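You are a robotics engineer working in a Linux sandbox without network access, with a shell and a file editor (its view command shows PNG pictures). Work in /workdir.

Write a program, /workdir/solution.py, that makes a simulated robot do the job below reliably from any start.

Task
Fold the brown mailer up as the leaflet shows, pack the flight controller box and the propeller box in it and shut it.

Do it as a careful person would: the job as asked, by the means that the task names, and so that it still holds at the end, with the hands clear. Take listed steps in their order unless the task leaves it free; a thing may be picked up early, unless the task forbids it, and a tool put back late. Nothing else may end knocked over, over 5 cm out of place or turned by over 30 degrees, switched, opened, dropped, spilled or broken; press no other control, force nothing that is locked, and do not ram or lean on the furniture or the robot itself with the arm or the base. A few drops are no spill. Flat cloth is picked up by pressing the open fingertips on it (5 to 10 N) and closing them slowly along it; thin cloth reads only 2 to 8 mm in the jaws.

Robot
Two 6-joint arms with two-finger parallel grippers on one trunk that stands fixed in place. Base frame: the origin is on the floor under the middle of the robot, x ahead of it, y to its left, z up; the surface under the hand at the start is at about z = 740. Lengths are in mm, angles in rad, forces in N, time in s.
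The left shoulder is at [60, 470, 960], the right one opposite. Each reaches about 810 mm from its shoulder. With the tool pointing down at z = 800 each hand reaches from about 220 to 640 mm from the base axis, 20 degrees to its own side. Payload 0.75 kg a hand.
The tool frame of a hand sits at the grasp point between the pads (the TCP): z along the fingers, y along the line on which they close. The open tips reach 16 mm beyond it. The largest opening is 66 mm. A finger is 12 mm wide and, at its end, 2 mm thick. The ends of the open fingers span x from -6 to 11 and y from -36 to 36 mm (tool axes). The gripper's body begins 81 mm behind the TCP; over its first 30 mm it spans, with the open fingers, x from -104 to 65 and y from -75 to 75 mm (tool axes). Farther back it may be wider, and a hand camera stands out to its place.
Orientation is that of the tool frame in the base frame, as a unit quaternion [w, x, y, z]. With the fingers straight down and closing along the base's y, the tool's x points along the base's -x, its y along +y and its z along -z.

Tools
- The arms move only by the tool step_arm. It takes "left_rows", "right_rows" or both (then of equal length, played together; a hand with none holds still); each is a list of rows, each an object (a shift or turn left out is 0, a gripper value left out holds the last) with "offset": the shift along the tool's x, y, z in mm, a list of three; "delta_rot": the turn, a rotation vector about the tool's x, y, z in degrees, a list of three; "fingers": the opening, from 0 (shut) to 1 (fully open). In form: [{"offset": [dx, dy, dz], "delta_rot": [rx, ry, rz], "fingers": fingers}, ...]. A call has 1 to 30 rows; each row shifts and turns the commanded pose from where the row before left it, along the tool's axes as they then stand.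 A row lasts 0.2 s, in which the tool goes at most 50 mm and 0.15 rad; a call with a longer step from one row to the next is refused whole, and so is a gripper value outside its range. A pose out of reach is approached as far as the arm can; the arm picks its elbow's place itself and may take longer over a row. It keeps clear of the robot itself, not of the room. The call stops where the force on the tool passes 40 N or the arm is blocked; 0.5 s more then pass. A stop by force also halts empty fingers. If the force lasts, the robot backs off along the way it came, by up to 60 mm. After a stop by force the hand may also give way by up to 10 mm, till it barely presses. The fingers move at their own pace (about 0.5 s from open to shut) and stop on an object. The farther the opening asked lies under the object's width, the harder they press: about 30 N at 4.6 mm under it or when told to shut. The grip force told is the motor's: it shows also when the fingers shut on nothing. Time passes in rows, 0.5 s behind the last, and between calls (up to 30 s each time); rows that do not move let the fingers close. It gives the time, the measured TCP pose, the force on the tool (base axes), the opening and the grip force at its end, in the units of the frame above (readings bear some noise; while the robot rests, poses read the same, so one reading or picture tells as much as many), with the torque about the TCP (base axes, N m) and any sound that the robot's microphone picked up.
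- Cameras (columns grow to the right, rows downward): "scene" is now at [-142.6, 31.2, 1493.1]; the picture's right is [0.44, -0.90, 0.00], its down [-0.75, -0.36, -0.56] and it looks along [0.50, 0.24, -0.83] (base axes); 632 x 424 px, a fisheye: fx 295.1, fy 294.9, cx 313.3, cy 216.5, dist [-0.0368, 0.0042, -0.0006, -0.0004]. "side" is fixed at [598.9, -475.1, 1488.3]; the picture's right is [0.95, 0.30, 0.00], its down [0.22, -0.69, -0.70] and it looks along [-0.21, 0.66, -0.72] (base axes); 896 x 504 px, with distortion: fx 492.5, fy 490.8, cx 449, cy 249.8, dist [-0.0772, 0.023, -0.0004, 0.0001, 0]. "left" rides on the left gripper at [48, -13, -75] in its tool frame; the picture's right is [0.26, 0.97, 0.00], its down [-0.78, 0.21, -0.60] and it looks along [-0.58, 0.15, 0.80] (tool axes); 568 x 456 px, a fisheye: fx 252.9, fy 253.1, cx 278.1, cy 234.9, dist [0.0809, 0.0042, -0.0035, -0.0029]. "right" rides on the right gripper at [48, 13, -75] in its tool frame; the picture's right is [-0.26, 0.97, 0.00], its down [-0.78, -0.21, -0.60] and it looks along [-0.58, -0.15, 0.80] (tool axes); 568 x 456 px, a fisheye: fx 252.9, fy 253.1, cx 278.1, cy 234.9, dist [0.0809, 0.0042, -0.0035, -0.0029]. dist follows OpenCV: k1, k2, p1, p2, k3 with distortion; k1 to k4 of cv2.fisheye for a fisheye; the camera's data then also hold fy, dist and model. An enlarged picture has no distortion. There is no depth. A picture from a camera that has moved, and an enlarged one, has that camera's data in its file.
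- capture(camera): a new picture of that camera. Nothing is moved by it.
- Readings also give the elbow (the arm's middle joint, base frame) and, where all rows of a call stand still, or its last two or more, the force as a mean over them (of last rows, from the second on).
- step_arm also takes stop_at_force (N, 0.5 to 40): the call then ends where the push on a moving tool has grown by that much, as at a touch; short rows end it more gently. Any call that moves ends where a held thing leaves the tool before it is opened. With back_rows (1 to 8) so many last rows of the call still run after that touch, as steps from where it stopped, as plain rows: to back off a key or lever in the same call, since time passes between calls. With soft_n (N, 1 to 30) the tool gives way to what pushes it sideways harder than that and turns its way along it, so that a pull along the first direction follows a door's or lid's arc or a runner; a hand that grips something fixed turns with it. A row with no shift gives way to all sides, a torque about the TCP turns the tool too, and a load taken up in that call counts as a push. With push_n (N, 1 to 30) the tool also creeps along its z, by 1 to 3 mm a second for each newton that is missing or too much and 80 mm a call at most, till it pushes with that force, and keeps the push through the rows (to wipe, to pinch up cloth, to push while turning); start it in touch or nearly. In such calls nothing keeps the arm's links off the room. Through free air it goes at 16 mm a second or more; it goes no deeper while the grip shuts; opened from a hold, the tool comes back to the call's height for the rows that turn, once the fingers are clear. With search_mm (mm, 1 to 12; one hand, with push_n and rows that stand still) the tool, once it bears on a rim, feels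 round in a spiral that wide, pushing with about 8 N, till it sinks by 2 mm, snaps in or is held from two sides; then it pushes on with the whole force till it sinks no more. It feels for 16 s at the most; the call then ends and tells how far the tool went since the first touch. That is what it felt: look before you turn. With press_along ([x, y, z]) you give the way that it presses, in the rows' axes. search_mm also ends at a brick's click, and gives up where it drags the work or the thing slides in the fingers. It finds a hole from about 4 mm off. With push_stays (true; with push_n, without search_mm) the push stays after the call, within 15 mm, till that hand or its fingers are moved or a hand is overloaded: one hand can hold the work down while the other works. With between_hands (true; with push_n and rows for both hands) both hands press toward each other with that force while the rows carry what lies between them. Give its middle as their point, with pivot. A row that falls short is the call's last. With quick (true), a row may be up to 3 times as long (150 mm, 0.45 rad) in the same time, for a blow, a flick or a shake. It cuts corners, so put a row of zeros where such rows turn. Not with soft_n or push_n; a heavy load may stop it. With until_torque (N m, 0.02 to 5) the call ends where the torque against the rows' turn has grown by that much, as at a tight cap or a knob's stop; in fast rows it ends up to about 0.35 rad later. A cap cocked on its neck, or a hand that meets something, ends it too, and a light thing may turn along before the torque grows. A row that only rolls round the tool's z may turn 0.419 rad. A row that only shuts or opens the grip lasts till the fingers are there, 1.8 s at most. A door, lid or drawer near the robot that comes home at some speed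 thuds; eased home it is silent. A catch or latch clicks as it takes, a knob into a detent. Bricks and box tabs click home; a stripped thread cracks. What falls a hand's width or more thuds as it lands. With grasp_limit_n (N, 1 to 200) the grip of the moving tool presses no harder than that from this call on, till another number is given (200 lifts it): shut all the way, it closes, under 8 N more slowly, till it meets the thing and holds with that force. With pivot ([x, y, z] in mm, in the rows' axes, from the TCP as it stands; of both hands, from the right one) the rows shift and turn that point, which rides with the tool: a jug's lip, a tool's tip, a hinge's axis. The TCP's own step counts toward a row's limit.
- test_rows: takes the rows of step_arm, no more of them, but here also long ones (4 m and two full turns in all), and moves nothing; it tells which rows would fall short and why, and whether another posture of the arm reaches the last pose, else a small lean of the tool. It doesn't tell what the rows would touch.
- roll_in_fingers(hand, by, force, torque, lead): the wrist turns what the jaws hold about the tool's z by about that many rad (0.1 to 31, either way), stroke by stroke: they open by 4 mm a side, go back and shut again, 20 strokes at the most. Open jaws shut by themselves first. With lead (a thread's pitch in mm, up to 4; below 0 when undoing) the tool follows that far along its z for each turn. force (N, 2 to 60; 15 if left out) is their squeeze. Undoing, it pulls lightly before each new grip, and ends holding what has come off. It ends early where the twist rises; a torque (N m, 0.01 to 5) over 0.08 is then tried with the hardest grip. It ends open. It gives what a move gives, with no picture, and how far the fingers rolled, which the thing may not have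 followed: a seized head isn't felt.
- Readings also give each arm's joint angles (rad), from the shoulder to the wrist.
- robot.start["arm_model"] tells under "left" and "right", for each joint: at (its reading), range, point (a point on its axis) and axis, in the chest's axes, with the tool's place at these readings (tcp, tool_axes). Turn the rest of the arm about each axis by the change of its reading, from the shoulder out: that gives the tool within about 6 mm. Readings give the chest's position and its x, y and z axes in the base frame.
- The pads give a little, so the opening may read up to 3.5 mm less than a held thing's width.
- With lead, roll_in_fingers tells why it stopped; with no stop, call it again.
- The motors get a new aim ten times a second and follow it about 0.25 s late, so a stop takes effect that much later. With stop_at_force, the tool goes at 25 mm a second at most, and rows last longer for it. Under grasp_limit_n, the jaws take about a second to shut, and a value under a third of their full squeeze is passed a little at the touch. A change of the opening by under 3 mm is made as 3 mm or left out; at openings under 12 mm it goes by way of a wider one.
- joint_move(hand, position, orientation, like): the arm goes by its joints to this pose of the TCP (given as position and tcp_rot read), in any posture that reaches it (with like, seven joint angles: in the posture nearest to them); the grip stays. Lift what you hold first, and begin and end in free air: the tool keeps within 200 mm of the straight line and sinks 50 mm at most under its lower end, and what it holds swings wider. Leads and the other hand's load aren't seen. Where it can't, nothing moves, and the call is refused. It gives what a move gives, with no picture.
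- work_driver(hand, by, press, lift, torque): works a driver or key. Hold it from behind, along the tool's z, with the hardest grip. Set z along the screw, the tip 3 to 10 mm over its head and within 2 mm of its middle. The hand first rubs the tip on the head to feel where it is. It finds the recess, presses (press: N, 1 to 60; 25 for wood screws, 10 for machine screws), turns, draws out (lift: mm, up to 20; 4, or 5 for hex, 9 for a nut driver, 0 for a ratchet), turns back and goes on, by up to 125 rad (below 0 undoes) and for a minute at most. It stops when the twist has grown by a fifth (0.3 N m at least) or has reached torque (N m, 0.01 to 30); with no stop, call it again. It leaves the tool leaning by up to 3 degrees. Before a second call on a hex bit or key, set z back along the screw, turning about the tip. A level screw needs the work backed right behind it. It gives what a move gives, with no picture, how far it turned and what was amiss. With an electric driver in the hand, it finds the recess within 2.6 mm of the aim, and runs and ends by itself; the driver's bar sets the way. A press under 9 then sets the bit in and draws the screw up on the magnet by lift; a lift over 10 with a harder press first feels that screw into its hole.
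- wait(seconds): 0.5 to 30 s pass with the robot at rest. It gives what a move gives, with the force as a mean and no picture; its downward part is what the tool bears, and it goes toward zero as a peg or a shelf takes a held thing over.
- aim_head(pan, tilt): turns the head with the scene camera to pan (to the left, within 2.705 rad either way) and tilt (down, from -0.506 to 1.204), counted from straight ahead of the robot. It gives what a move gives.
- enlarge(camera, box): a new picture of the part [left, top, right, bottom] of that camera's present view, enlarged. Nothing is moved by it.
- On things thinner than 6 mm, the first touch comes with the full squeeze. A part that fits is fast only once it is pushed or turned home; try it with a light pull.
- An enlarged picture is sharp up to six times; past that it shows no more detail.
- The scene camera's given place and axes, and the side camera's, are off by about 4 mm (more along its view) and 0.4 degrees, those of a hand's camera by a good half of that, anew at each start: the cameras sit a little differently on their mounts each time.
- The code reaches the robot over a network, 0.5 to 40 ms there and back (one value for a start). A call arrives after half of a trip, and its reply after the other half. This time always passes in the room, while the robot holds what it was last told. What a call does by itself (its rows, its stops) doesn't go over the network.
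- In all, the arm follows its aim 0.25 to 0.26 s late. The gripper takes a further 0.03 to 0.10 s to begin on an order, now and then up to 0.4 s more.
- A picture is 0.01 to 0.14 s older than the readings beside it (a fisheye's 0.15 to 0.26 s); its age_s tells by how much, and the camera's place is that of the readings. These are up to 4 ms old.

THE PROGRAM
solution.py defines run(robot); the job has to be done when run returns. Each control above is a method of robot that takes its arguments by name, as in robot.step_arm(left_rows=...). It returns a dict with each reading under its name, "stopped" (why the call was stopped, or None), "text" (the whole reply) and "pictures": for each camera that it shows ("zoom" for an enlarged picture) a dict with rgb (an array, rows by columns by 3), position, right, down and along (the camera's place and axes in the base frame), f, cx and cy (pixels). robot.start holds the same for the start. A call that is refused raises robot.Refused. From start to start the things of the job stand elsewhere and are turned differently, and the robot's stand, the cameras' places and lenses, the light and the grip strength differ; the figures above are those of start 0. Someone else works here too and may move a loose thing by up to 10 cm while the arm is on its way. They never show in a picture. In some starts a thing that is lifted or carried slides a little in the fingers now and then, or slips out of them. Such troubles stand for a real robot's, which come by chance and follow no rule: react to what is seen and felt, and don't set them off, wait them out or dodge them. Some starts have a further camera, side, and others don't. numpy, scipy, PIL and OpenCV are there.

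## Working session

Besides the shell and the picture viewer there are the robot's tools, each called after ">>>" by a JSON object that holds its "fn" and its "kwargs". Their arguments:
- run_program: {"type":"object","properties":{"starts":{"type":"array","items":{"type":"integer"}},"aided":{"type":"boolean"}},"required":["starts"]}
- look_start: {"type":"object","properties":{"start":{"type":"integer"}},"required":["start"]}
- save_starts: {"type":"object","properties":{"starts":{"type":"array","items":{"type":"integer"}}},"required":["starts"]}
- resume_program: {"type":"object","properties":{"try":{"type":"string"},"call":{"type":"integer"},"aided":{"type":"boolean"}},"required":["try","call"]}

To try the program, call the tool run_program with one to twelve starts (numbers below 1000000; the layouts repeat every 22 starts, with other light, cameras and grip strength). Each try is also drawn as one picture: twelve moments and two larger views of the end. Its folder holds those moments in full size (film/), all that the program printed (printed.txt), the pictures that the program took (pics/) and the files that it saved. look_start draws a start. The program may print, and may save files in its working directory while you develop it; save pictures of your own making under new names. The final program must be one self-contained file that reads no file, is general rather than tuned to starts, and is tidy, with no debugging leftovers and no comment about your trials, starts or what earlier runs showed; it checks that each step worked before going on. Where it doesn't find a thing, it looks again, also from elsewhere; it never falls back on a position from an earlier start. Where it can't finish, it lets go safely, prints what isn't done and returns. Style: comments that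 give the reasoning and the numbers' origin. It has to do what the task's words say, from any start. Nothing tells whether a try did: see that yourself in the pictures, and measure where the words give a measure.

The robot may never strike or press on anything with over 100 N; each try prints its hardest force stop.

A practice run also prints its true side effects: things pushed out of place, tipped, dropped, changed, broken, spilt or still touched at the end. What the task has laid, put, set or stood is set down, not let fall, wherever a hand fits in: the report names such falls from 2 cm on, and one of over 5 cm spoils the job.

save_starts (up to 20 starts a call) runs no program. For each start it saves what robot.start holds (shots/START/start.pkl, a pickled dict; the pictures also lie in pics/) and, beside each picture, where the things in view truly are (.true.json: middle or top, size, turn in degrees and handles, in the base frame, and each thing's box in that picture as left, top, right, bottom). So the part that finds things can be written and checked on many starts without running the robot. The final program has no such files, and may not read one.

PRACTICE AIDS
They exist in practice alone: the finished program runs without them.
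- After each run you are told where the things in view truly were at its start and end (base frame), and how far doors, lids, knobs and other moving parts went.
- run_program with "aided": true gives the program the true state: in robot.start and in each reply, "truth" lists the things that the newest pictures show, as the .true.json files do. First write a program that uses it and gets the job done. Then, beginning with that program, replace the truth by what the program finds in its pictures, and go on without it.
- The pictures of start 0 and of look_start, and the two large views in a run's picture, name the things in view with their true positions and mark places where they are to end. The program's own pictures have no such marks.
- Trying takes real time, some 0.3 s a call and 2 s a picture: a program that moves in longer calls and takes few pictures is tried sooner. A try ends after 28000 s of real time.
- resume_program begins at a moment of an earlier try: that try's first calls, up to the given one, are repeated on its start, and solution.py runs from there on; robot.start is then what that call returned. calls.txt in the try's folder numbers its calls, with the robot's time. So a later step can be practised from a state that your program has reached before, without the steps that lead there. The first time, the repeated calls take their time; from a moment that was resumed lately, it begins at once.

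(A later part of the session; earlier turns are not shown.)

View /workdir/view/s.png

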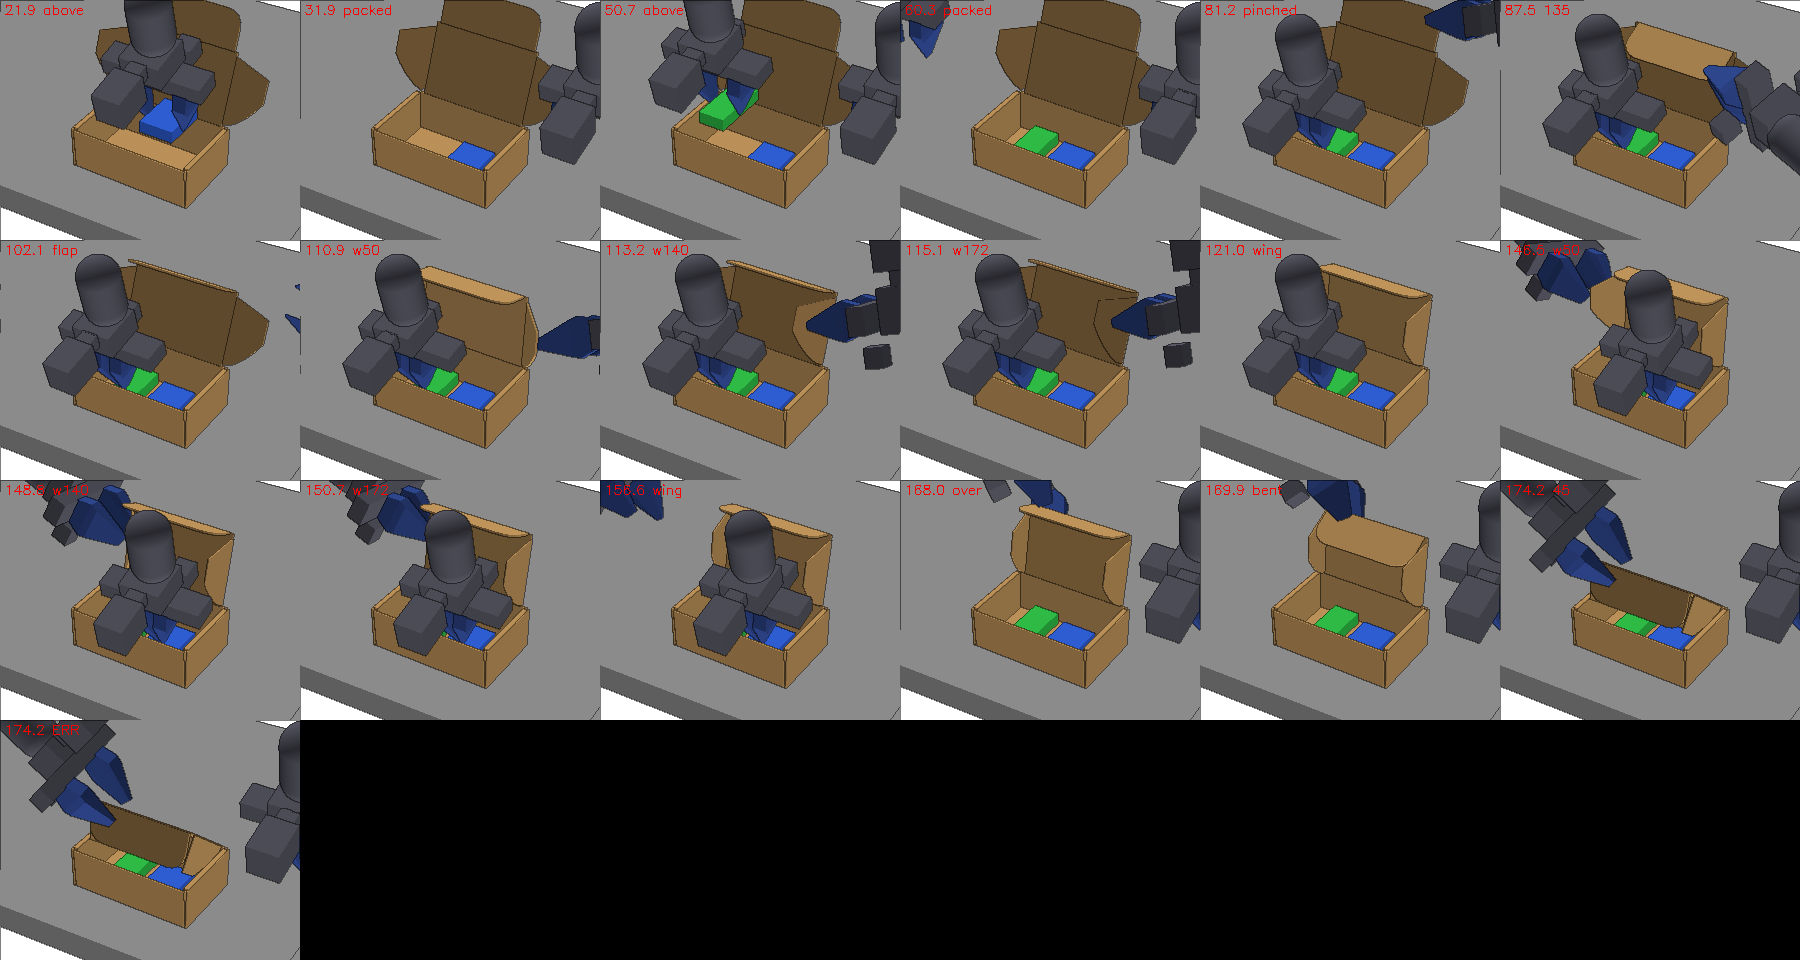

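```bash
cd /workdir; ls; ls src dev; wc -l src/*.py; cat src/a_geom.py src/b_arm.py
```

```text
__pycache__
bak
dev
pics
runs
shots
solution.py
src
start0
view
dev:
b.sh
cal.pkl
cam.py
dry.py
e1.py
e2.py
e3.py
e4.py
flat.py
geo0.py
grip.py
h.py
id1.py
id2.py
id3.py
id4.py
id5.py
id6.py
id7.py
l.sh
lay.py
lib.py
lib2.py
mk.sh
mont.py
p1.py
p10.py
p11.py
p12.py
p13.py
p2.py
p3.py
p4.py
p5.py
p6.py
p7.py
p8.py
p9.py
plan.py
prim.py
q1.py
q2.py
q3.py
q4.py
r.sh
sim.py
t0.py
t1.py
t2.py
t3.py
t4.py
t5.py
t6.py
t7.py
ts.py
v.sh
v1.py
v2.py
vt.py

src:
a_geom.py
b_arm.py
c_card.py
d_eyes.py
d_find.py
e_work.py
f_fold.py
f_pack.py
g_lid.py
   70 src/a_geom.py
  211 src/b_arm.py
   95 src/c_card.py
  321 src/d_eyes.py
   55 src/d_find.py
  123 src/e_work.py
  223 src/f_fold.py
  102 src/f_pack.py
  136 src/g_lid.py
 1336 total
import re

import numpy as np
import cv2
from scipy.ndimage import gaussian_filter, map_coordinates
from scipy.spatial.transform import Rotation

# ---------------------------------------------------------------------------------------------
# Small geometry helpers. Lengths are in mm; angles that describe the card or a hand's attitude
# are in degrees, joint angles in rad.
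# ---------------------------------------------------------------------------------------------
X, Y, Z = np.eye(3)
TABLE = 740.0


class Trouble(Exception):
    """A step did not work and cannot be put right."""


class Snag(Trouble):
    """A step did not work this time. The hands draw back, and it is tried again."""


def vec(*numbers):
    return np.array(numbers, float)


def unit(v):
    return v / np.linalg.norm(v)


def cos(degrees):
    return np.cos(np.radians(degrees))


def sin(degrees):
    return np.sin(np.radians(degrees))


def wrap(degrees):
    return (degrees + 180) % 360 - 180


def blend(at, table):
    """Linear interpolation in a table that maps numbers to tuples."""
    return tuple(np.interp(at, list(table), column) for column in zip(*table.values()))


def turn(rotvec):
    """Rotation matrix of a rotation vector in rad (Rodrigues)."""
    x, y, z = rotvec
    a = np.sqrt(x * x + y * y + z * z) + 1e-12
    k = np.array([[0, -z, y], [z, 0, -x], [-y, x, 0]]) / a
    return np.eye(3) + np.sin(a) * k + (1 - np.cos(a)) * k @ k


def about(axis, degrees):
    return turn(axis * np.radians(degrees))


def rotvec_of(matrix):
    return Rotation.from_matrix(matrix).as_rotvec()


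def attitude(azimuth, lean, spin):
    """Tool axes for a hand whose body leans by `lean` from the vertical toward `azimuth`.
    Before it leans, its fingers point down and its camera lies toward `spin`."""
    upright = about(Z, spin) @ np.diag([1.0, -1.0, -1.0])
    return about(vec(-sin(azimuth), cos(azimuth), 0), lean) @ upright


# ---------------------------------------------------------------------------------------------
# The arms. All poses are those of the point midway between the fingertips.
# ---------------------------------------------------------------------------------------------
TIP = 16.0                                  # fingertips beyond the TCP
OPEN = 66.0                                 # largest opening
UPPER_ARM, FOREARM, HAND = vec(60, 0, 300), 300.0, 200.0 + TIP   # from robot.start["arm_model"]
# Joints: waist, shoulder, elbow, forearm roll, wrist pitch, wrist spin. The elbow and the wrist
# pitch are kept bent one way, which makes the inverse kinematics unique.
JOINT_RANGE = np.array([[-3.0, 3.0], [-1.8, 1.205], [0.3, 3.08], [-3.0, 3.0], [0.12, 2.17], [-3.02, 3.02]])
# The joints are springs with friction, and they sag. These figures (N m/rad; mrad; mrad per N m
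# of gravity torque) come from comparing commanded with read joint angles.
STIFFNESS = vec(58, 330, 180, 40, 110, 10)
DRAG, DRAG_UNDER_LOAD = vec(4.5, 0.3, 5.4, 2, 1.7, 3.8), vec(0, 1.4, 0.5, 0, 0, 0)
SAG = vec(0, 1.6, 1.7, 0, 5.8, 0)


class Pose:
    """A waypoint: fingertip place, tool axes, opening (None keeps it) and the force to exert."""

    def __init__(self, place, axes, gap=None, force=(0, 0, 0)):
        self.place, self.axes, self.gap = np.array(place, float), axes, gap
        self.force = np.array(force, float)


class Arm:
    """Kinematics of one arm, its calibration, and what it has last been told."""

    def __init__(self, name, reading):
        self.name, self.side = name, (1 if name == "right" else -1)
        self.shoulder = vec(60, -470 * self.side, 960)
        self.zero = np.zeros(6)             # true joint angles less the read ones
        self.restart(reading)

    def chain(self, q):
        """Fingertip place, tool axes, Jacobian and gravity torques at the joint angles q."""
        waist = turn(Z * self.side * q[0])
        upper = waist @ turn(Y * q[1])
        elbow = self.shoulder + upper @ UPPER_ARM
        fore = upper @ turn(Y * q[2]) @ turn(Z * self.side * q[3])
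        wrist = elbow + FOREARM * fore[:, 2]
        axes = fore @ turn(Y * q[4]) @ turn(Z * self.side * q[5])
        tip = wrist + HAND * axes[:, 2]
        spins = np.array([self.side * Z, waist[:, 1], waist[:, 1],
                          self.side * fore[:, 2], fore[:, 1], self.side * axes[:, 2]])
        pivots = np.array([self.shoulder, self.shoulder, elbow, wrist, wrist, wrist])
        jacobian = np.hstack([np.cross(spins, tip - pivots), spins]).T
        lifts = np.cross(spins, Z)
        torque = np.zeros(6)
        for joints, place, weight in ((2, elbow, 4), (3, wrist, 8), (6, wrist + 100 * axes[:, 2], 9)):
            torque[:joints] += weight * np.sum(lifts * (place - pivots), axis=1)[:joints] / 1000
        return tip, axes, jacobian, torque

    def solve(self, place, axes):
        """Joint angles that give this pose, or None if it is too far off."""
        d = place - HAND * axes[:, 2] - self.shoulder
        upper, crook = np.linalg.norm(UPPER_ARM), np.arctan2(UPPER_ARM[0], UPPER_ARM[2])
        c = (d @ d - upper ** 2 - FOREARM ** 2) / (2 * upper * FOREARM)
        if abs(c) > 1:
            return None
        bend, waist = np.arccos(c), np.arctan2(d[1], d[0])
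        shoulder = (np.arctan2(np.hypot(d[0], d[1]), d[2]) - crook
                    - np.arctan2(FOREARM * np.sin(bend), upper + FOREARM * c))
        m = (turn(Z * waist) @ turn(Y * (shoulder + bend + crook))).T @ axes
        return vec(self.side * waist, shoulder, bend + crook, self.side * np.arctan2(m[1, 2], m[0, 2]),
                   np.arccos(np.clip(m[2, 2], -1, 1)), self.side * np.arctan2(m[2, 1], -m[2, 0]))

    def joints_for(self, place, axes, margin=0.0):
        """Joint readings that put the hand truly at this pose, or None if it is out of reach."""
        q = self.solve(place, axes)
        if q is None:
            return None
        q = q - self.zero
        inside = np.all(q > JOINT_RANGE[:, 0] + margin) and np.all(q < JOINT_RANGE[:, 1] - margin)
        return q if inside else None

    def read_pose(self, reading):
        w, x, y, z = reading[self.name + "_tcp_rot"]
        axes = Rotation.from_quat([x, y, z, w]).as_matrix()
        return np.array(reading[self.name + "_position"]) + TIP * axes[:, 2], axes

    def read_joints(self, reading):
        """The joint angles, refined by the pose reading, which is given with more digits."""
        q = np.delete(reading[self.name + "_joint angles"], 2)
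        place, axes = self.read_pose(reading)
        tip, tool, jacobian, _ = self.chain(q)
        miss = np.r_[place - tip, 200 * rotvec_of(axes @ tool.T)]
        jacobian = jacobian * vec(1, 1, 1, 200, 200, 200)[:, None]
        return q + np.linalg.solve(jacobian.T @ jacobian + 400 * np.eye(6), jacobian.T @ miss)

    def true_pose(self, q):
        return self.chain(q + self.zero)[:2]

    def restart(self, reading):
        """Take the hand's present pose as the one that it was told to go to."""
        self.q, self.play, self.force = self.read_joints(reading), np.zeros(6), np.zeros(3)
        self.command = self.read_pose(reading)

    def aim(self):
        """The pose to command so that the soft joints come to rest at self.q and push with self.force."""
        _, _, jacobian, torque = self.chain(self.q)
        lead = (DRAG + DRAG_UNDER_LOAD * np.abs(torque)) * self.play - SAG * torque
        lead = lead + jacobian[:3].T @ self.force / STIFFNESS
        return self.chain(self.q + lead / 1000)[:2]

    def row_to(self, q, force, gap):
        """The row of step_arm that takes the hand on to the joint angles q."""
        # A joint's friction turns round as soon as it is driven 2 mrad the other way.
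        drive = q - self.q + self.chain(q)[2][:3].T @ (force - self.force) / STIFFNESS / 1000
        self.q, self.force, self.play = q, force, np.clip(self.play + drive / 0.002, -1, 1)
        (from_place, from_axes), (place, axes) = self.command, self.aim()
        self.command = place, axes
        shift = place - TIP * axes[:, 2] - from_place + TIP * from_axes[:, 2]
        row = {"offset": (from_axes.T @ shift).tolist(),
               "delta_rot": np.degrees(rotvec_of(from_axes.T @ axes)).tolist()}
        if gap is not None:
            row["fingers"] = float(np.clip(gap / OPEN, 0, 1))
        return row

    def trim(self, reading):
        """In free air, what the hand is off its aim is an error in our record of the command."""
        place, axes = self.read_pose(reading)
        want_place, want_axes = self.chain(self.q)[:2]
        slip = axes @ want_axes.T
        self.command = place + slip @ (self.command[0] - want_place), slip @ self.command[1]
        self.q = self.read_joints(reading)

    def way_to(self, pose, shares):
        """Joint angles along a straight line to the pose. In a large turn the tool's attitude follows
        the joints, so that none of them is wound past its stop."""
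        start, start_axes = self.true_pose(self.q)
        end = self.joints_for(pose.place, pose.axes)
        swing = rotvec_of(pose.axes @ start_axes.T)
        way = []
        for share in shares if end is not None else ():
            between = self.q + share * (end - self.q)
            by_joints = np.abs(end - self.q)[3:].max() > 0.8
            axes = self.true_pose(between)[1] if by_joints else turn(share * swing) @ start_axes
            q = self.joints_for(start + share * (pose.place - start), axes)
            way.append(q if q is not None else between)
        if not way:
            raise Trouble(f"the {self.name} hand cannot reach {np.round(pose.place)}")
        return way


class Hands:
    """Moves both arms along waypoints that are given in the base frame."""

    def __init__(self, robot):
        self.robot, self.reading, self.clicks = robot, robot.start, 0
        self.left, self.right = Arm("left", robot.start), Arm("right", robot.start)

    def other(self, arm):
        return self.left if arm is self.right else self.right

    def where(self, arm):
        """The true pose of the hand, from the last reading."""
        return arm.true_pose(arm.read_joints(self.reading))

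    def gap(self, arm):
        return self.reading[arm.name + "_finger_gap"]

    def wait(self, seconds):
        self.reading = self.robot.wait(seconds=seconds)

    def move(self, paths, step=32.0, trim=(), again=3, **options):
        """paths maps arms to lists of waypoints, which the arms pass in step with each other; step is
        the travel per row (0.2 s). The arms in trim end in free air."""
        rows, heading_for = {arm: [] for arm in paths}, []
        for k in range(max(map(len, paths.values()))):
            goals = {arm: path[min(k, len(path) - 1)] for arm, path in paths.items()}
            count = max(self.rows_needed(arm, goal, step) for arm, goal in goals.items())
            shares = np.arange(1, count + 1) / count
            heading_for += [k] * count
            for arm, goal in goals.items():
                before = arm.force
                for share, q in zip(shares, arm.way_to(goal, shares)):
                    rows[arm].append(arm.row_to(q, before + share * (goal.force - before), goal.gap))
        for first in range(0, len(heading_for), 30):    # a call takes 30 rows
            part = {arm.name + "_rows": rows[arm][first:first + 30] for arm in rows}
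            self.reading = self.robot.step_arm(**part, **options)
            self.clicks += sum(line.count("click") for line in re.findall(r"heard:.*", self.reading["text"]))
            why = self.reading["stopped"]
            if why:
                # After a stop, both arms are told to stay where they are, so a holding hand goes slack.
                holding = {arm: [Pose(*arm.true_pose(arm.q), force=arm.force)]
                           for arm in (self.left, self.right) if arm not in paths and arm.force.any()}
                self.left.restart(self.reading)
                self.right.restart(self.reading)
                if "left the tool" not in why or not again:
                    raise Snag(why)
                # Card that merely passes between the fingers is taken for a thing that was let slip.
                if holding:
                    self.move(holding)
                k = heading_for[min(first + int(re.search(r"row (\d+)", why)[1]), len(heading_for)) - 1]
                rest = {arm: path[min(k, len(path) - 1):] for arm, path in paths.items()}
                return self.move(rest, step, trim, again - 1, **options)
        for arm in trim:
            arm.trim(self.reading)

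    @staticmethod
    def rows_needed(arm, goal, step):
        """Rows of at most `step` mm, 0.11 rad and 5 N leave room for the lead within a row's limits.
        No joint turns more than 0.2 rad in a row, so that the robot keeps the posture that we reckon with."""
        way = [arm.q] + arm.way_to(goal, np.arange(1, 9) / 8)
        poses = [arm.chain(q)[:2] for q in way]
        need = max(np.linalg.norm(goal.force - arm.force) / 5, 8 * np.abs(np.diff(way, axis=0)).max() / 0.2)
        for (p0, r0), (p1, r1) in zip(poses, poses[1:]):
            need = max(need, 8 * np.linalg.norm(p1 - p0) / step, 8 * np.linalg.norm(rotvec_of(r1 @ r0.T)) / 0.11)
        return max(1, int(np.ceil(need - 0.05)))
```

```bash
cd /workdir; cat src/c_card.py src/d_eyes.py src/d_find.py
```

```text
# ---------------------------------------------------------------------------------------------
# The mailer. Its frame has the origin on the table under the middle of the base, x to the right,
# y toward the lid and z up. The outlines were measured in enlarged pictures of the flat blank.
# ---------------------------------------------------------------------------------------------
CARD = 2.8                                  # thickness; the creases lie in its middle
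WALL_Y, EAR_X, SIDE_X, WING_X = 56.5, 90.0, 93.3, 82.3     # creases on the flat blank
LID_Y, FLAP_Y, TOP_X, INNER_X = 119.4, 229.0, 156.4, 163.1
EAR_END, INNER_END, WING_END, FLAP_END = 142.5, 224.0, 136.0, 286.0
HEIGHT = LID_Y - WALL_Y


class Panel:
    """A flat piece of the blank: the panel that it hangs on, its crease and its outline."""

    def __init__(self, parent, crease_at, outward, outline):
        self.parent, self.pivot = parent, vec(*crease_at, CARD / 2)
        self.axis = np.cross(vec(*outward, 0), Z)       # a positive turn folds it up and inward
        self.outline = np.array(outline, float)


def blank():
    def mirrored(half):
        return half + [(-x, y) for x, y in reversed(half)]

    panels = {
        "base": Panel(None, (0, 0), (0, 0), mirrored([(SIDE_X, -WALL_Y), (SIDE_X, WALL_Y)])),
        "front": Panel("base", (0, -WALL_Y), (0, -1), mirrored(
            [(3, -109.9), (7, -112.4), (10, -LID_Y), (EAR_X, -LID_Y), (EAR_X, -WALL_Y)])),
        "back": Panel("base", (0, WALL_Y), (0, 1), mirrored([(EAR_X, WALL_Y), (EAR_X, LID_Y)])),
        "lid": Panel("back", (0, LID_Y), (0, 1), mirrored([(WING_X, LID_Y), (WING_X, FLAP_Y)])),
        "flap": Panel("lid", (0, FLAP_Y), (0, 1), mirrored(
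            [(77.5, FLAP_Y), (77.5, 262), (75.7, 271), (70.5, 279), (62.7, 284), (53.5, FLAP_END)])),
    }
    ear = [(EAR_X, 59.8), (138.5, 59.8), (EAR_END, 64), (EAR_END, 101.7), (117, 115.8), (EAR_X, 117.5)]
    inner = [(INNER_X, 54), (INNER_END, 51.2), (INNER_END, 40), (227.3, 38), (227.3, 20), (INNER_END, 18.5)]
    wing = [(WING_X, 122.5), (92, 124), (102, 129.5), (115, 141), (127, 155), (WING_END, 168.5),
            (WING_END, 203.5), (WING_X, 222.5)]
    for side, s in (("left", -1), ("right", 1)):
        def add(name, parent, x, outline):
            panels[f"{side} {name}"] = Panel(parent, (s * x, 0), (s, 0), [(s * u, v) for u, v in outline])

        add("front ear", "front", EAR_X, [(x, -y) for x, y in ear])
        add("back ear", "back", EAR_X, ear)
        add("outer", "base", SIDE_X, [(SIDE_X, -58), (TOP_X, -58), (TOP_X, 58), (SIDE_X, 58)])
        add("top", side + " outer", TOP_X, [(TOP_X, -54.2), (INNER_X, -54.2), (INNER_X, 54.2), (TOP_X, 54.2)])
        add("inner", side + " top", INNER_X, inner + [(x, -y) for x, y in reversed(inner)])
        add("wing", "lid", WING_X, wing)
    return panels


PANELS = blank()
CREASES = [name for name in PANELS if name != "base"]


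def carried_by(name):
    return [name] + [far for child in CREASES if PANELS[child].parent == name for far in carried_by(child)]


CARRIED = {name: carried_by(name) for name in CREASES}      # the panels that turn with each crease


class Mailer:
    """Where the mailer lies and how far each crease is folded."""

    def __init__(self, x, y, heading, angles=None):
        self.origin, self.heading = vec(x, y, TABLE), heading   # heading: where its x axis points
        self.angles = dict.fromkeys(CREASES, 0.0) | (angles or {})

    @property
    def axes(self):
        return about(Z, self.heading)

    def local(self, place):
        return self.axes.T @ (place - self.origin)

    def pose(self, place, axes, gap=None, force=(0, 0, 0)):
        """A waypoint that is given in the mailer's frame."""
        frame = self.axes
        return Pose(self.origin + frame @ place, frame @ axes, gap, frame @ np.array(force, float))

    def panel_frames(self):
        """For each panel the rotation and shift that take it from the flat blank to the base frame."""
        frames = {"base": (self.axes, self.origin)}
        for name in CREASES:
            panel = PANELS[name]
            rotation, shift = frames[panel.parent]
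            fold = about(panel.axis, self.angles[name])
            frames[name] = rotation @ fold, shift + rotation @ (panel.pivot - fold @ panel.pivot)
        return frames

    def corners(self):
        """Each panel's outline in the base frame."""
        return {name: np.c_[PANELS[name].outline, np.full(len(PANELS[name].outline), CARD / 2)] @ rotation.T + shift
                for name, (rotation, shift) in self.panel_frames().items()}

# ---------------------------------------------------------------------------------------------
# Seeing. The mailer's outline is fitted to the edges in the pictures. While the blank lies flat it
# also serves as a target that calibrates the joints and the cameras' mounts.
# ---------------------------------------------------------------------------------------------
# Spread of the unknowns: per arm six joint zeros and the camera's mount (shift, turn), then the
# head camera's mount. The joint zeros make up the "2 to 6 degrees" of the robot's description.
ARM_SPREAD = np.r_[0.03, 0.01, 0.01, 0.07, 0.03, 0.07, [2.5] * 3, [0.003] * 3]
SETUP_SPREAD = np.r_[ARM_SPREAD, ARM_SPREAD, [5.0] * 3, [0.007] * 3]
PICTURE_SPREAD = np.r_[[0.3] * 3, [0.001] * 3]          # what is left unexplained in a single picture


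class View:
    """A picture with its lens, and the pose that its camera truly had."""

    def __init__(self, picture, arm=None, reading=None):
        self.picture, self.arm = picture, arm
        self.q = arm.read_joints(reading) if arm else None
        self.read_tool = arm.read_pose(reading) if arm else None
        self.rgb = gaussian_filter(picture["rgb"].astype(np.float32), (0.7, 0.7, 0))
        self.warmth = self.rgb[..., 0] - self.rgb[..., 2]      # the card is orange, the room grey
        self.light = self.rgb.mean(axis=2)
        self.columns = slice(24, 30) if arm is None else slice(0, 12) if arm.side < 0 else slice(12, 24)

    def locate(self, setup, slack=np.zeros(6)):
        """Set the camera's pose; returns how it moves (shift, turn) with each unknown of the setup."""
        told = self.picture
        place, axes = np.array(told["position"]), np.array([told["right"], told["down"], told["along"]]).T
        own = setup[self.columns]
        if self.arm is None:
            place, axes, moves = place + own[:3], turn(own[3:]) @ axes, np.eye(6)
        else:
            read_tip, read_tool = self.read_tool
            tip, tool, jacobian, _ = self.arm.chain(self.q + own[:6])
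            place = tip + tool @ (read_tool.T @ (place - read_tip) + own[6:9])
            axes = tool @ turn(own[9:]) @ read_tool.T @ axes
            jacobian[:3] += np.cross(jacobian[3:].T, place - tip).T
            moves = np.hstack([jacobian, np.kron(np.eye(2), tool)])
        self.place, self.axes = place + slack[:3], turn(slack[3:]) @ axes
        return moves

    def project(self, points):
        told = self.picture
        x, y, z = np.moveaxis((points - self.place) @ self.axes, -1, 0)
        if told.get("model") == "fisheye":
            radius = np.hypot(x, y) + 1e-9
            angle = np.arctan2(radius, z)
            scale = angle * np.polyval(np.r_[told["dist"][::-1], 1], angle ** 2) / radius
        else:
            scale = 1 / np.maximum(z, 1e-3)
        return np.stack([told["cx"] + told["f"] * x * scale,
                         told["cy"] + told.get("fy", told["f"]) * y * scale], axis=-1)

    def shows(self, pixels, border=4):
        height, width = self.light.shape
        return np.all((pixels > border) & (pixels < vec(width, height) - 1 - border), axis=-1)

    @staticmethod
    def sample(image, pixels):
        return map_coordinates(image, [pixels[..., 1], pixels[..., 0]], order=1, mode="nearest")

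    def from_above(self, corner, size, step):
        """The colours on a level plane as a map, rows along x and columns along y, from `corner` on."""
        cells = np.indices((int(size[0] / step), int(size[1] / step), 1))[..., 0]
        pixels = self.project(corner + step * np.moveaxis(cells, 0, -1))
        colours = np.dstack([self.sample(self.rgb[..., k], pixels) for k in range(3)])
        return colours * self.shows(pixels, 0)[..., None]


def inside(outline, points, margin=0.0):
    """Which points lie within the outline's convex hull, or up to `margin` outside it."""
    hull = cv2.convexHull(outline.astype(np.float32))[:, 0]
    sides = np.roll(hull, -1, axis=0) - hull
    normals = np.c_[sides[:, 1], -sides[:, 0]] / np.linalg.norm(sides, axis=1)[:, None]
    return (points @ normals.T - np.sum(hull * normals, axis=1)).max(axis=-1) < margin


def rim_points(panel, spacing=5.0):
    """Points along a panel's outline on the flat blank, with the direction out of the panel at each."""
    points, normals = [], []
    corners = panel.outline
    sense = np.sign(cv2.contourArea(corners.astype(np.float32), oriented=True))
    for a, b in zip(corners, np.roll(corners, -1, axis=0)):
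        count = int(np.linalg.norm(b - a) / spacing) if np.linalg.norm(b - a) > 8 else 0
        for share in (np.arange(count) + 0.5) / max(count, 1):
            points.append(vec(*(a + share * (b - a)), CARD / 2))
            normals.append(sense * np.cross(unit(vec(*(b - a), 0)), Z))
    return np.array(points), np.array(normals)


RIMS = {name: rim_points(panel) for name, panel in PANELS.items()}


def depth_of_card(frames, eye, points):
    """For the ray from the eye through each point: at what multiple of that way it first meets card."""
    nearest = np.full(len(points), np.inf)
    for name, (rotation, shift) in frames.items():
        start, rays = (eye - shift) @ rotation, (points - eye) @ rotation
        share = (CARD / 2 - start[2]) / (rays[:, 2] + 1e-12)
        hit = (share > 0) & inside(PANELS[name].outline, start[:2] + share[:, None] * rays[:, :2], 0.3)
        nearest = np.where(hit, np.minimum(nearest, share), nearest)
    return nearest


class Edges:
    """The parts of the mailer's outline that a view should show, and where the picture has them."""

    def __init__(self, mailer, view, names=PANELS):
        frames = mailer.panel_frames()
        owner, points, outward, across = [], [], [], []
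        for name in names:
            rotation, shift = frames[name]
            owner += [name] * len(RIMS[name][0])
            points.append(RIMS[name][0] @ rotation.T + shift)
            outward.append(RIMS[name][1] @ rotation.T)
            across.append(np.tile(rotation[:, 2], (len(points[-1]), 1)))
        points, outward, across = map(np.vstack, (points, outward, across))
        # Of the two corners of a card's edge, the one that lies farther out is its silhouette.
        sight = points - view.place
        distance = np.linalg.norm(sight, axis=1)
        out = np.cross(np.cross(outward, across), sight)
        out *= (np.sign(np.sum(out * outward, axis=1)) / np.linalg.norm(out, axis=1))[:, None]
        points = points + across * np.sign(np.sum(out * across, axis=1))[:, None] * CARD / 2
        # An edge shows if what lies just beyond it is the room, or other card well behind it.
        beyond = (depth_of_card(frames, view.place, points + 2.5 * out) - 1) * distance
        hidden = (depth_of_card(frames, view.place, points - 1.0 * out) - 1) * distance < -12
        pixels = view.project(points)
        keep = (beyond > 12) & ~hidden & view.shows(pixels)
        self.view, self.owner = view, np.array(owner)[keep]
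        self.points, self.pixels, self.on_card = points[keep], pixels[keep], np.isfinite(beyond[keep])
        along = view.project(self.points + np.cross(outward, across)[keep]) - self.pixels
        normals = np.c_[along[:, 1], -along[:, 0]] / np.linalg.norm(along, axis=1)[:, None]
        outwards = np.sum(normals * (view.project(self.points + out[keep]) - self.pixels), axis=1)
        self.normals, self.scale = normals * np.sign(outwards)[:, None], np.abs(outwards)   # px per mm

    def contrast(self, reach):
        """Edge strength across each edge point, every half pixel up to `reach` pixels either way, and
        whether the robot, which is nearly black, is in the way there."""
        steps = np.arange(-reach - 3, reach + 3.01, 0.5)
        probes = self.pixels[:, None] + steps[None, :, None] * self.normals[:, None]
        warmth, light = View.sample(self.view.warmth, probes), View.sample(self.view.light, probes)
        strength = warmth[:, 4:-8] - warmth[:, 8:-4]
        strength[self.on_card] = 1.5 * np.abs(light[:, 4:-8] - light[:, 8:-4])[self.on_card]
        dark = np.minimum(light[:, 12:], light[:, :-12]) < 45
        return steps[6:-6], strength * ~dark, dark

    def search(self, reach_mm):
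        """The offset in pixels of the best edge near each point, and whether there is one."""
        reach = np.clip(reach_mm * self.scale, 2.5, 40)
        steps, strength, _ = self.contrast(int(np.ceil(reach.max(initial=3))))
        nearness = np.maximum(0, 1 - 0.35 * (steps / reach[:, None]) ** 2) * (np.abs(steps) <= reach[:, None])
        rows, best = np.arange(len(reach)), np.clip(np.argmax(strength * nearness, axis=1), 1, len(steps) - 2)
        before, peak, after = (strength[rows, best + k] for k in (-1, 0, 1))
        fine = np.clip((before - after) / np.minimum(before - 2 * peak + after, -1e-6), -2, 2) / 4
        return steps[best] + fine, (peak > 9) & (peak >= before) & (peak >= after)


def fit(mailer, views, setup, setup_weight, spread, reaches):
    """Least-squares fit of the mailer, and of the setup if its weight (inverse covariance) is given, to
    the edges in the views. spread is how far off each of x, y, heading and the creases may be at first.
    Returns the mailer, the setup, its new weight and the share of the outline that was found."""
    start = np.r_[setup, mailer.origin[:2], mailer.heading, [mailer.angles[c] for c in CREASES],
                  np.zeros(6 * len(views))]
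    first_slack = len(start) - 6 * len(views)
    prior = np.diag(np.r_[np.full(30, 1e-7), spread, np.tile(PICTURE_SPREAD, len(views))] ** -2.0)
    if setup_weight is not None:
        prior[:30, :30] = setup_weight
    state = start.copy()
    for reach in reaches:
        mailer = Mailer(*state[30:33], dict(zip(CREASES, state[33:first_slack])))
        frames, blocks, offsets, widths, tally = mailer.panel_frames(), [], [], [], []
        for k, view in enumerate(views):
            slack = slice(first_slack + 6 * k, first_slack + 6 * k + 6)
            moves = view.locate(state[:30], state[slack])
            edges = Edges(mailer, view)
            offset, found = edges.search(reach)
            # pull: how the edge moves across itself in the picture as its point moves in space
            pull = np.stack([np.sum((view.project(edges.points + 0.1 * axis) - edges.pixels) * edges.normals, axis=1)
                             for axis in (X, Y, Z)], axis=1) / 0.1
            block = np.zeros((len(pull), len(state)))
            block[:, slack] = -np.hstack([pull, np.cross(edges.points - view.place, pull)])
            block[:, view.columns] = block[:, slack] @ moves
            block[:, 30:32] = pull[:, :2]
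            block[:, 32] = np.radians(np.cross(edges.points - mailer.origin, pull)[:, 2])
            for column, crease in enumerate(CREASES, 33):
                rotation, shift = frames[crease]
                lever = edges.points - (rotation @ PANELS[crease].pivot + shift)
                swing = np.radians(np.cross(lever, pull) @ (rotation @ PANELS[crease].axis))
                block[:, column] = swing * np.isin(edges.owner, CARRIED[crease])
            blocks.append(block[found])
            offsets.append(offset[found])
            widths.append(np.maximum(0.6, reach * edges.scale[found] / 5))
            clear = ~edges.contrast(1)[2].any(axis=1) & ~edges.on_card
            tally.append((found & (np.abs(offset) < 1 + edges.scale))[clear])
        block, offset, width = np.vstack(blocks), np.concatenate(offsets), np.concatenate(widths)
        change = np.zeros(len(state))
        for _ in range(6):                  # Cauchy weights keep false edges from pulling
            weight = 1 / (width ** 2 + (offset - block @ change) ** 2) / 2
            normal = prior + (block.T * weight) @ block
            change = np.linalg.solve(normal, prior @ (start - state) + block.T @ (weight * offset))
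        state = state + change
    mailer = Mailer(*state[30:33], dict(zip(CREASES, state[33:first_slack])))
    tally = np.concatenate(tally)
    return mailer, state[:30], np.linalg.inv(np.linalg.inv(normal)[:30, :30]), tally.sum() / (len(tally) + 10)


MAP_CORNER, MAP_SIZE, MAP_STEP = vec(-150, -450, TABLE + CARD), (1150, 1250), 4.0


def warmth_map(view):
    """How orange the table looks from above, whatever the brightness, and where it is in sight."""
    colours = view.from_above(MAP_CORNER, MAP_SIZE, MAP_STEP)
    return (colours[..., 0] - colours[..., 2]) / (colours.sum(axis=2) + 30), colours.mean(axis=2) > 45


def spot(mailer, view, shades, headings):
    """A first guess at the mailer's place: where its silhouette best covers what is card-coloured."""
    (warmth, seen), (grey, orange), half = warmth_map(view), shades, 80
    card = (np.clip(2 * (warmth - grey) / (orange - grey) - 1, -1, 1) * seen).astype(np.float32)
    best = (-np.inf, None)
    for heading in headings:
        shape = np.zeros((2 * half + 1, 2 * half + 1), np.uint8)
        for corners in Mailer(*mailer.origin[:2], heading, mailer.angles).corners().values():
            rays = corners - view.place
            cells = (view.place + rays * (MAP_CORNER[2] - view.place[2]) / rays[:, 2:] - mailer.origin) / MAP_STEP + half
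            cv2.fillPoly(shape, [np.round(cells[:, 1::-1]).astype(np.int32)], 1)
        pattern = 2.0 * shape - cv2.dilate(shape, np.ones((13, 13)))
        score = cv2.matchTemplate(card, pattern.astype(np.float32), cv2.TM_CCORR)
        if score.max() > best[0]:
            cell = np.array(np.unravel_index(score.argmax(), score.shape))
            best = score.max(), Mailer(*(MAP_CORNER[:2] + MAP_STEP * (cell + half)), heading, mailer.angles)
    return best[1]


def scan(mailer, view, crease, angles):
    """Of these angles of one crease, the one at which the picture best shows the edges that go with it."""
    scores = []
    for angle in angles:
        edges = Edges(Mailer(*mailer.origin[:2], mailer.heading, mailer.angles | {crease: angle}), view)
        _, strength, dark = edges.contrast(2)
        scores.append(np.sum((np.minimum(strength.max(axis=1), 30) - 12) * ~dark.any(axis=1)))
    return angles[int(np.argmax(scores))]


class Eyes:
    """Takes pictures and keeps the calibration and the estimate of the mailer up to date."""

    def __init__(self, hands):
        self.hands, self.robot = hands, hands.robot
        self.setup, self.weight = np.zeros(30), np.diag(SETUP_SPREAD ** -2.0)
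        self.mailer = self.shades = None
        # The head stays turned this way, so that its camera's error stays the same.
        self.robot.aim_head(pan=0.2, tilt=0.95)
        hands.wait(1)
        self.wide = View(self.robot.capture(camera="scene")["pictures"]["scene"])

    def head_view(self, place, half):
        """An enlarged picture that reaches `half` mm to each side of a place."""
        self.wide.locate(self.setup)
        middle = self.wide.project(place)
        reach = half * self.wide.picture["f"] / np.linalg.norm(place - self.wide.place)
        size = self.wide.light.shape[::-1]
        box = np.r_[np.clip(middle - reach, 0, size), np.clip(middle + reach, 0, size)]
        view = View(self.robot.enlarge(camera="scene", box=[int(k) for k in box])["pictures"]["zoom"])
        view.locate(self.setup)
        return view

    def hand_view(self, arm):
        view = View(self.robot.capture(camera=arm.name)["pictures"][arm.name], arm, self.hands.reading)
        view.locate(self.setup)
        return view

    def find_blank(self):
        """Look for the flat blank all over the work area. Returns whether its outline was seen."""
        view = self.head_view(vec(400, 150, TABLE), 370)
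        # The light may have any cast, so the table's and the card's colour are taken from the work area.
        warmth, seen = (image[95:190, 60:250] for image in warmth_map(view))
        self.shades = np.percentile(warmth[seen], [25, 93])
        guess = spot(Mailer(370, 150, 0), view, self.shades, range(-180, 180, 3))
        self.mailer, _, _, share = fit(guess, [view], self.setup, self.weight,
                                       np.r_[20, 20, 5, np.full(len(CREASES), 0.01)], (12, 8, 5, 3, 2))
        self.mailer.angles = dict.fromkeys(CREASES, 0.0)
        return share > 0.35

    def calibrate(self, views):
        """Learn the setup from views of the flat blank. Returns whether they agreed with each other."""
        mailer, setup, weight, share = fit(self.mailer, views, self.setup, self.weight,
                                           np.r_[8, 8, 2, np.full(len(CREASES), 0.01)],
                                           (25, 16, 10, 6, 4, 2.5, 2))
        trace("calibrate", share, mailer.origin, mailer.heading, setup[:6] * 1e3, setup[12:18] * 1e3)
        if share > 0.55:
            self.mailer, self.setup, self.weight = Mailer(*mailer.origin[:2], mailer.heading), setup, weight
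            self.hands.left.zero, self.hands.right.zero = setup[:6], setup[12:18]
        return share > 0.55

    def look(self, expected=None):
        """See where the mailer lies now, for it may have slid or been moved, and how far the creases
        that have just been worked on are from the angles expected of them."""
        expected = expected or {}
        known = self.mailer
        guess = Mailer(*known.origin[:2], known.heading, known.angles | expected)
        flat = known.angles["back"] == 0
        view = self.head_view(known.origin + known.axes @ (vec(0, 70, 0) if flat else vec(0, 20, 60)), 320 if flat else 250)
        self.mailer, share = self.match(guess, view, expected)
        trace("look", share, self.mailer.origin[:2], self.mailer.heading, ' '.join(f'{ab(c)}={a:.0f}' for c, a in self.mailer.angles.items() if abs(a) > 2.5))
        if share < 0.35:
            raise Trouble("the mailer is no longer seen")

    def match(self, guess, view, loose):
        spread = np.r_[20, 20, 5, [15 if c in loose else 4 if guess.angles[c] else 1e-6 for c in CREASES]]
        placed = spot(guess, view, self.shades, guess.heading + np.arange(-45, 46, 3))
        results = []
        for mailer in (guess, placed):
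            rough = fit(mailer, [view], self.setup, None, np.r_[20, 20, 5, np.full(len(CREASES), 1e-6)], (12, 8, 5))[0]
            mailer = Mailer(*rough.origin[:2], rough.heading, guess.angles)
            for crease in loose:
                mailer.angles[crease] = scan(mailer, view, crease, np.arange(-29.5, 125, 4))
            mailer, _, _, share = fit(mailer, [view], self.setup, None, spread, (5, 3, 2))
            mailer.angles = {c: a if guess.angles[c] else 0.0 for c, a in mailer.angles.items()}
            results.append((mailer, share))
        return max(results, key=lambda result: result[1])


class Box:
    """One of the things to pack. It is all of one colour, but for a white strip along its top."""

    def __init__(self, name, length, width, channel, parking, berth):
        self.name, self.size, self.channel = name, vec(length, width, 18), channel
        self.parking, self.berth = vec(*parking, TABLE), berth
        self.place, self.heading = None, 0.0    # the middle of its underside, and where its length points

    def faces(self, place, heading, eye, strip):
        """The coloured faces that are seen from the eye, as corners in the base frame."""
        ring = np.array([(-1, -1, 0), (1, -1, 0), (1, 1, 0), (-1, 1, 0)]) / 2
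        faces = [np.maximum(ring, (-1, strip - 0.5, 0)) + Z]
        faces += [np.array([a, b, b + Z, a + Z]) for a, b in zip(ring, np.roll(ring, -1, axis=0))]
        faces = [place + face * self.size @ about(Z, heading).T for face in faces]
        return [f for f in faces if np.cross(f[1] - f[0], f[2] - f[1]) @ (eye - f[0]) > 0]

    def match(self, view, middle, reach, step, headings):
        """The pose within `reach` of `middle` that best covers what has the box's colour, with the share
        of the box that is seen there. Colour in a band around it counts against it. What the robot or the
        card hides is left out."""
        half = int(75 / step)
        corner = middle + vec(*(-reach - half * step), self.size[2])
        colours = view.from_above(corner, 2 * (reach + half * step) + step, step)
        own, others = colours[..., self.channel], np.delete(colours, self.channel, axis=2).mean(axis=2)
        tinted = ((own - others) / (own + others + 20) > 0.17).astype(np.uint8)
        tinted = cv2.morphologyEx(tinted, cv2.MORPH_CLOSE, np.ones((int(11 / step) | 1,) * 2))    # the lettering
        hidden = (colours.mean(axis=2) < 45) | (colours[..., 0] > 1.6 * colours[..., 2])
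        image = np.where(tinted, 1, hidden - 1).astype(np.float32)
        best = (-np.inf, None, None)
        for strip in (0.31, 0):             # it may have landed on its face
            for heading in headings:
                shape = np.zeros((2 * half + 1,) * 2, np.uint8)
                for face in self.faces(middle, heading, view.place, strip):
                    rays = face - view.place
                    cells = (view.place + rays * (corner[2] - view.place[2]) / rays[:, 2:] - middle) / step + half
                    cv2.fillConvexPoly(shape, np.round(16 * cells[:, 1::-1]).astype(np.int32), 1, shift=4)
                band = cv2.dilate(shape, np.ones((int(24 / step) | 1,) * 2)) - shape
                score = (cv2.matchTemplate(image, shape.astype(np.float32), cv2.TM_CCORR)
                         - cv2.matchTemplate(tinted.astype(np.float32), band.astype(np.float32), cv2.TM_CCORR))
                if score.max() / shape.sum() > best[0]:
                    cell = np.array(np.unravel_index(score.argmax(), score.shape))
                    best = score.max() / shape.sum(), middle + vec(*(step * cell - reach), 0), heading
        return best

    def find(self, view, middle, reach):
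        """Look for the box in a view, first roughly and then finely. Returns whether it was seen."""
        _, place, _ = self.match(view, middle, vec(*reach), 4, range(0, 360, 15))
        _, place, heading = self.match(view, place, vec(24, 24), 2, range(0, 360, 6))
        share, place, heading = self.match(view, place, vec(5, 5), 1, heading + np.arange(-6, 7))
        trace("box", self.name[:4], share, place, heading)
        if share > 0.5:
            self.place, self.heading = place, heading
        return share > 0.5
```

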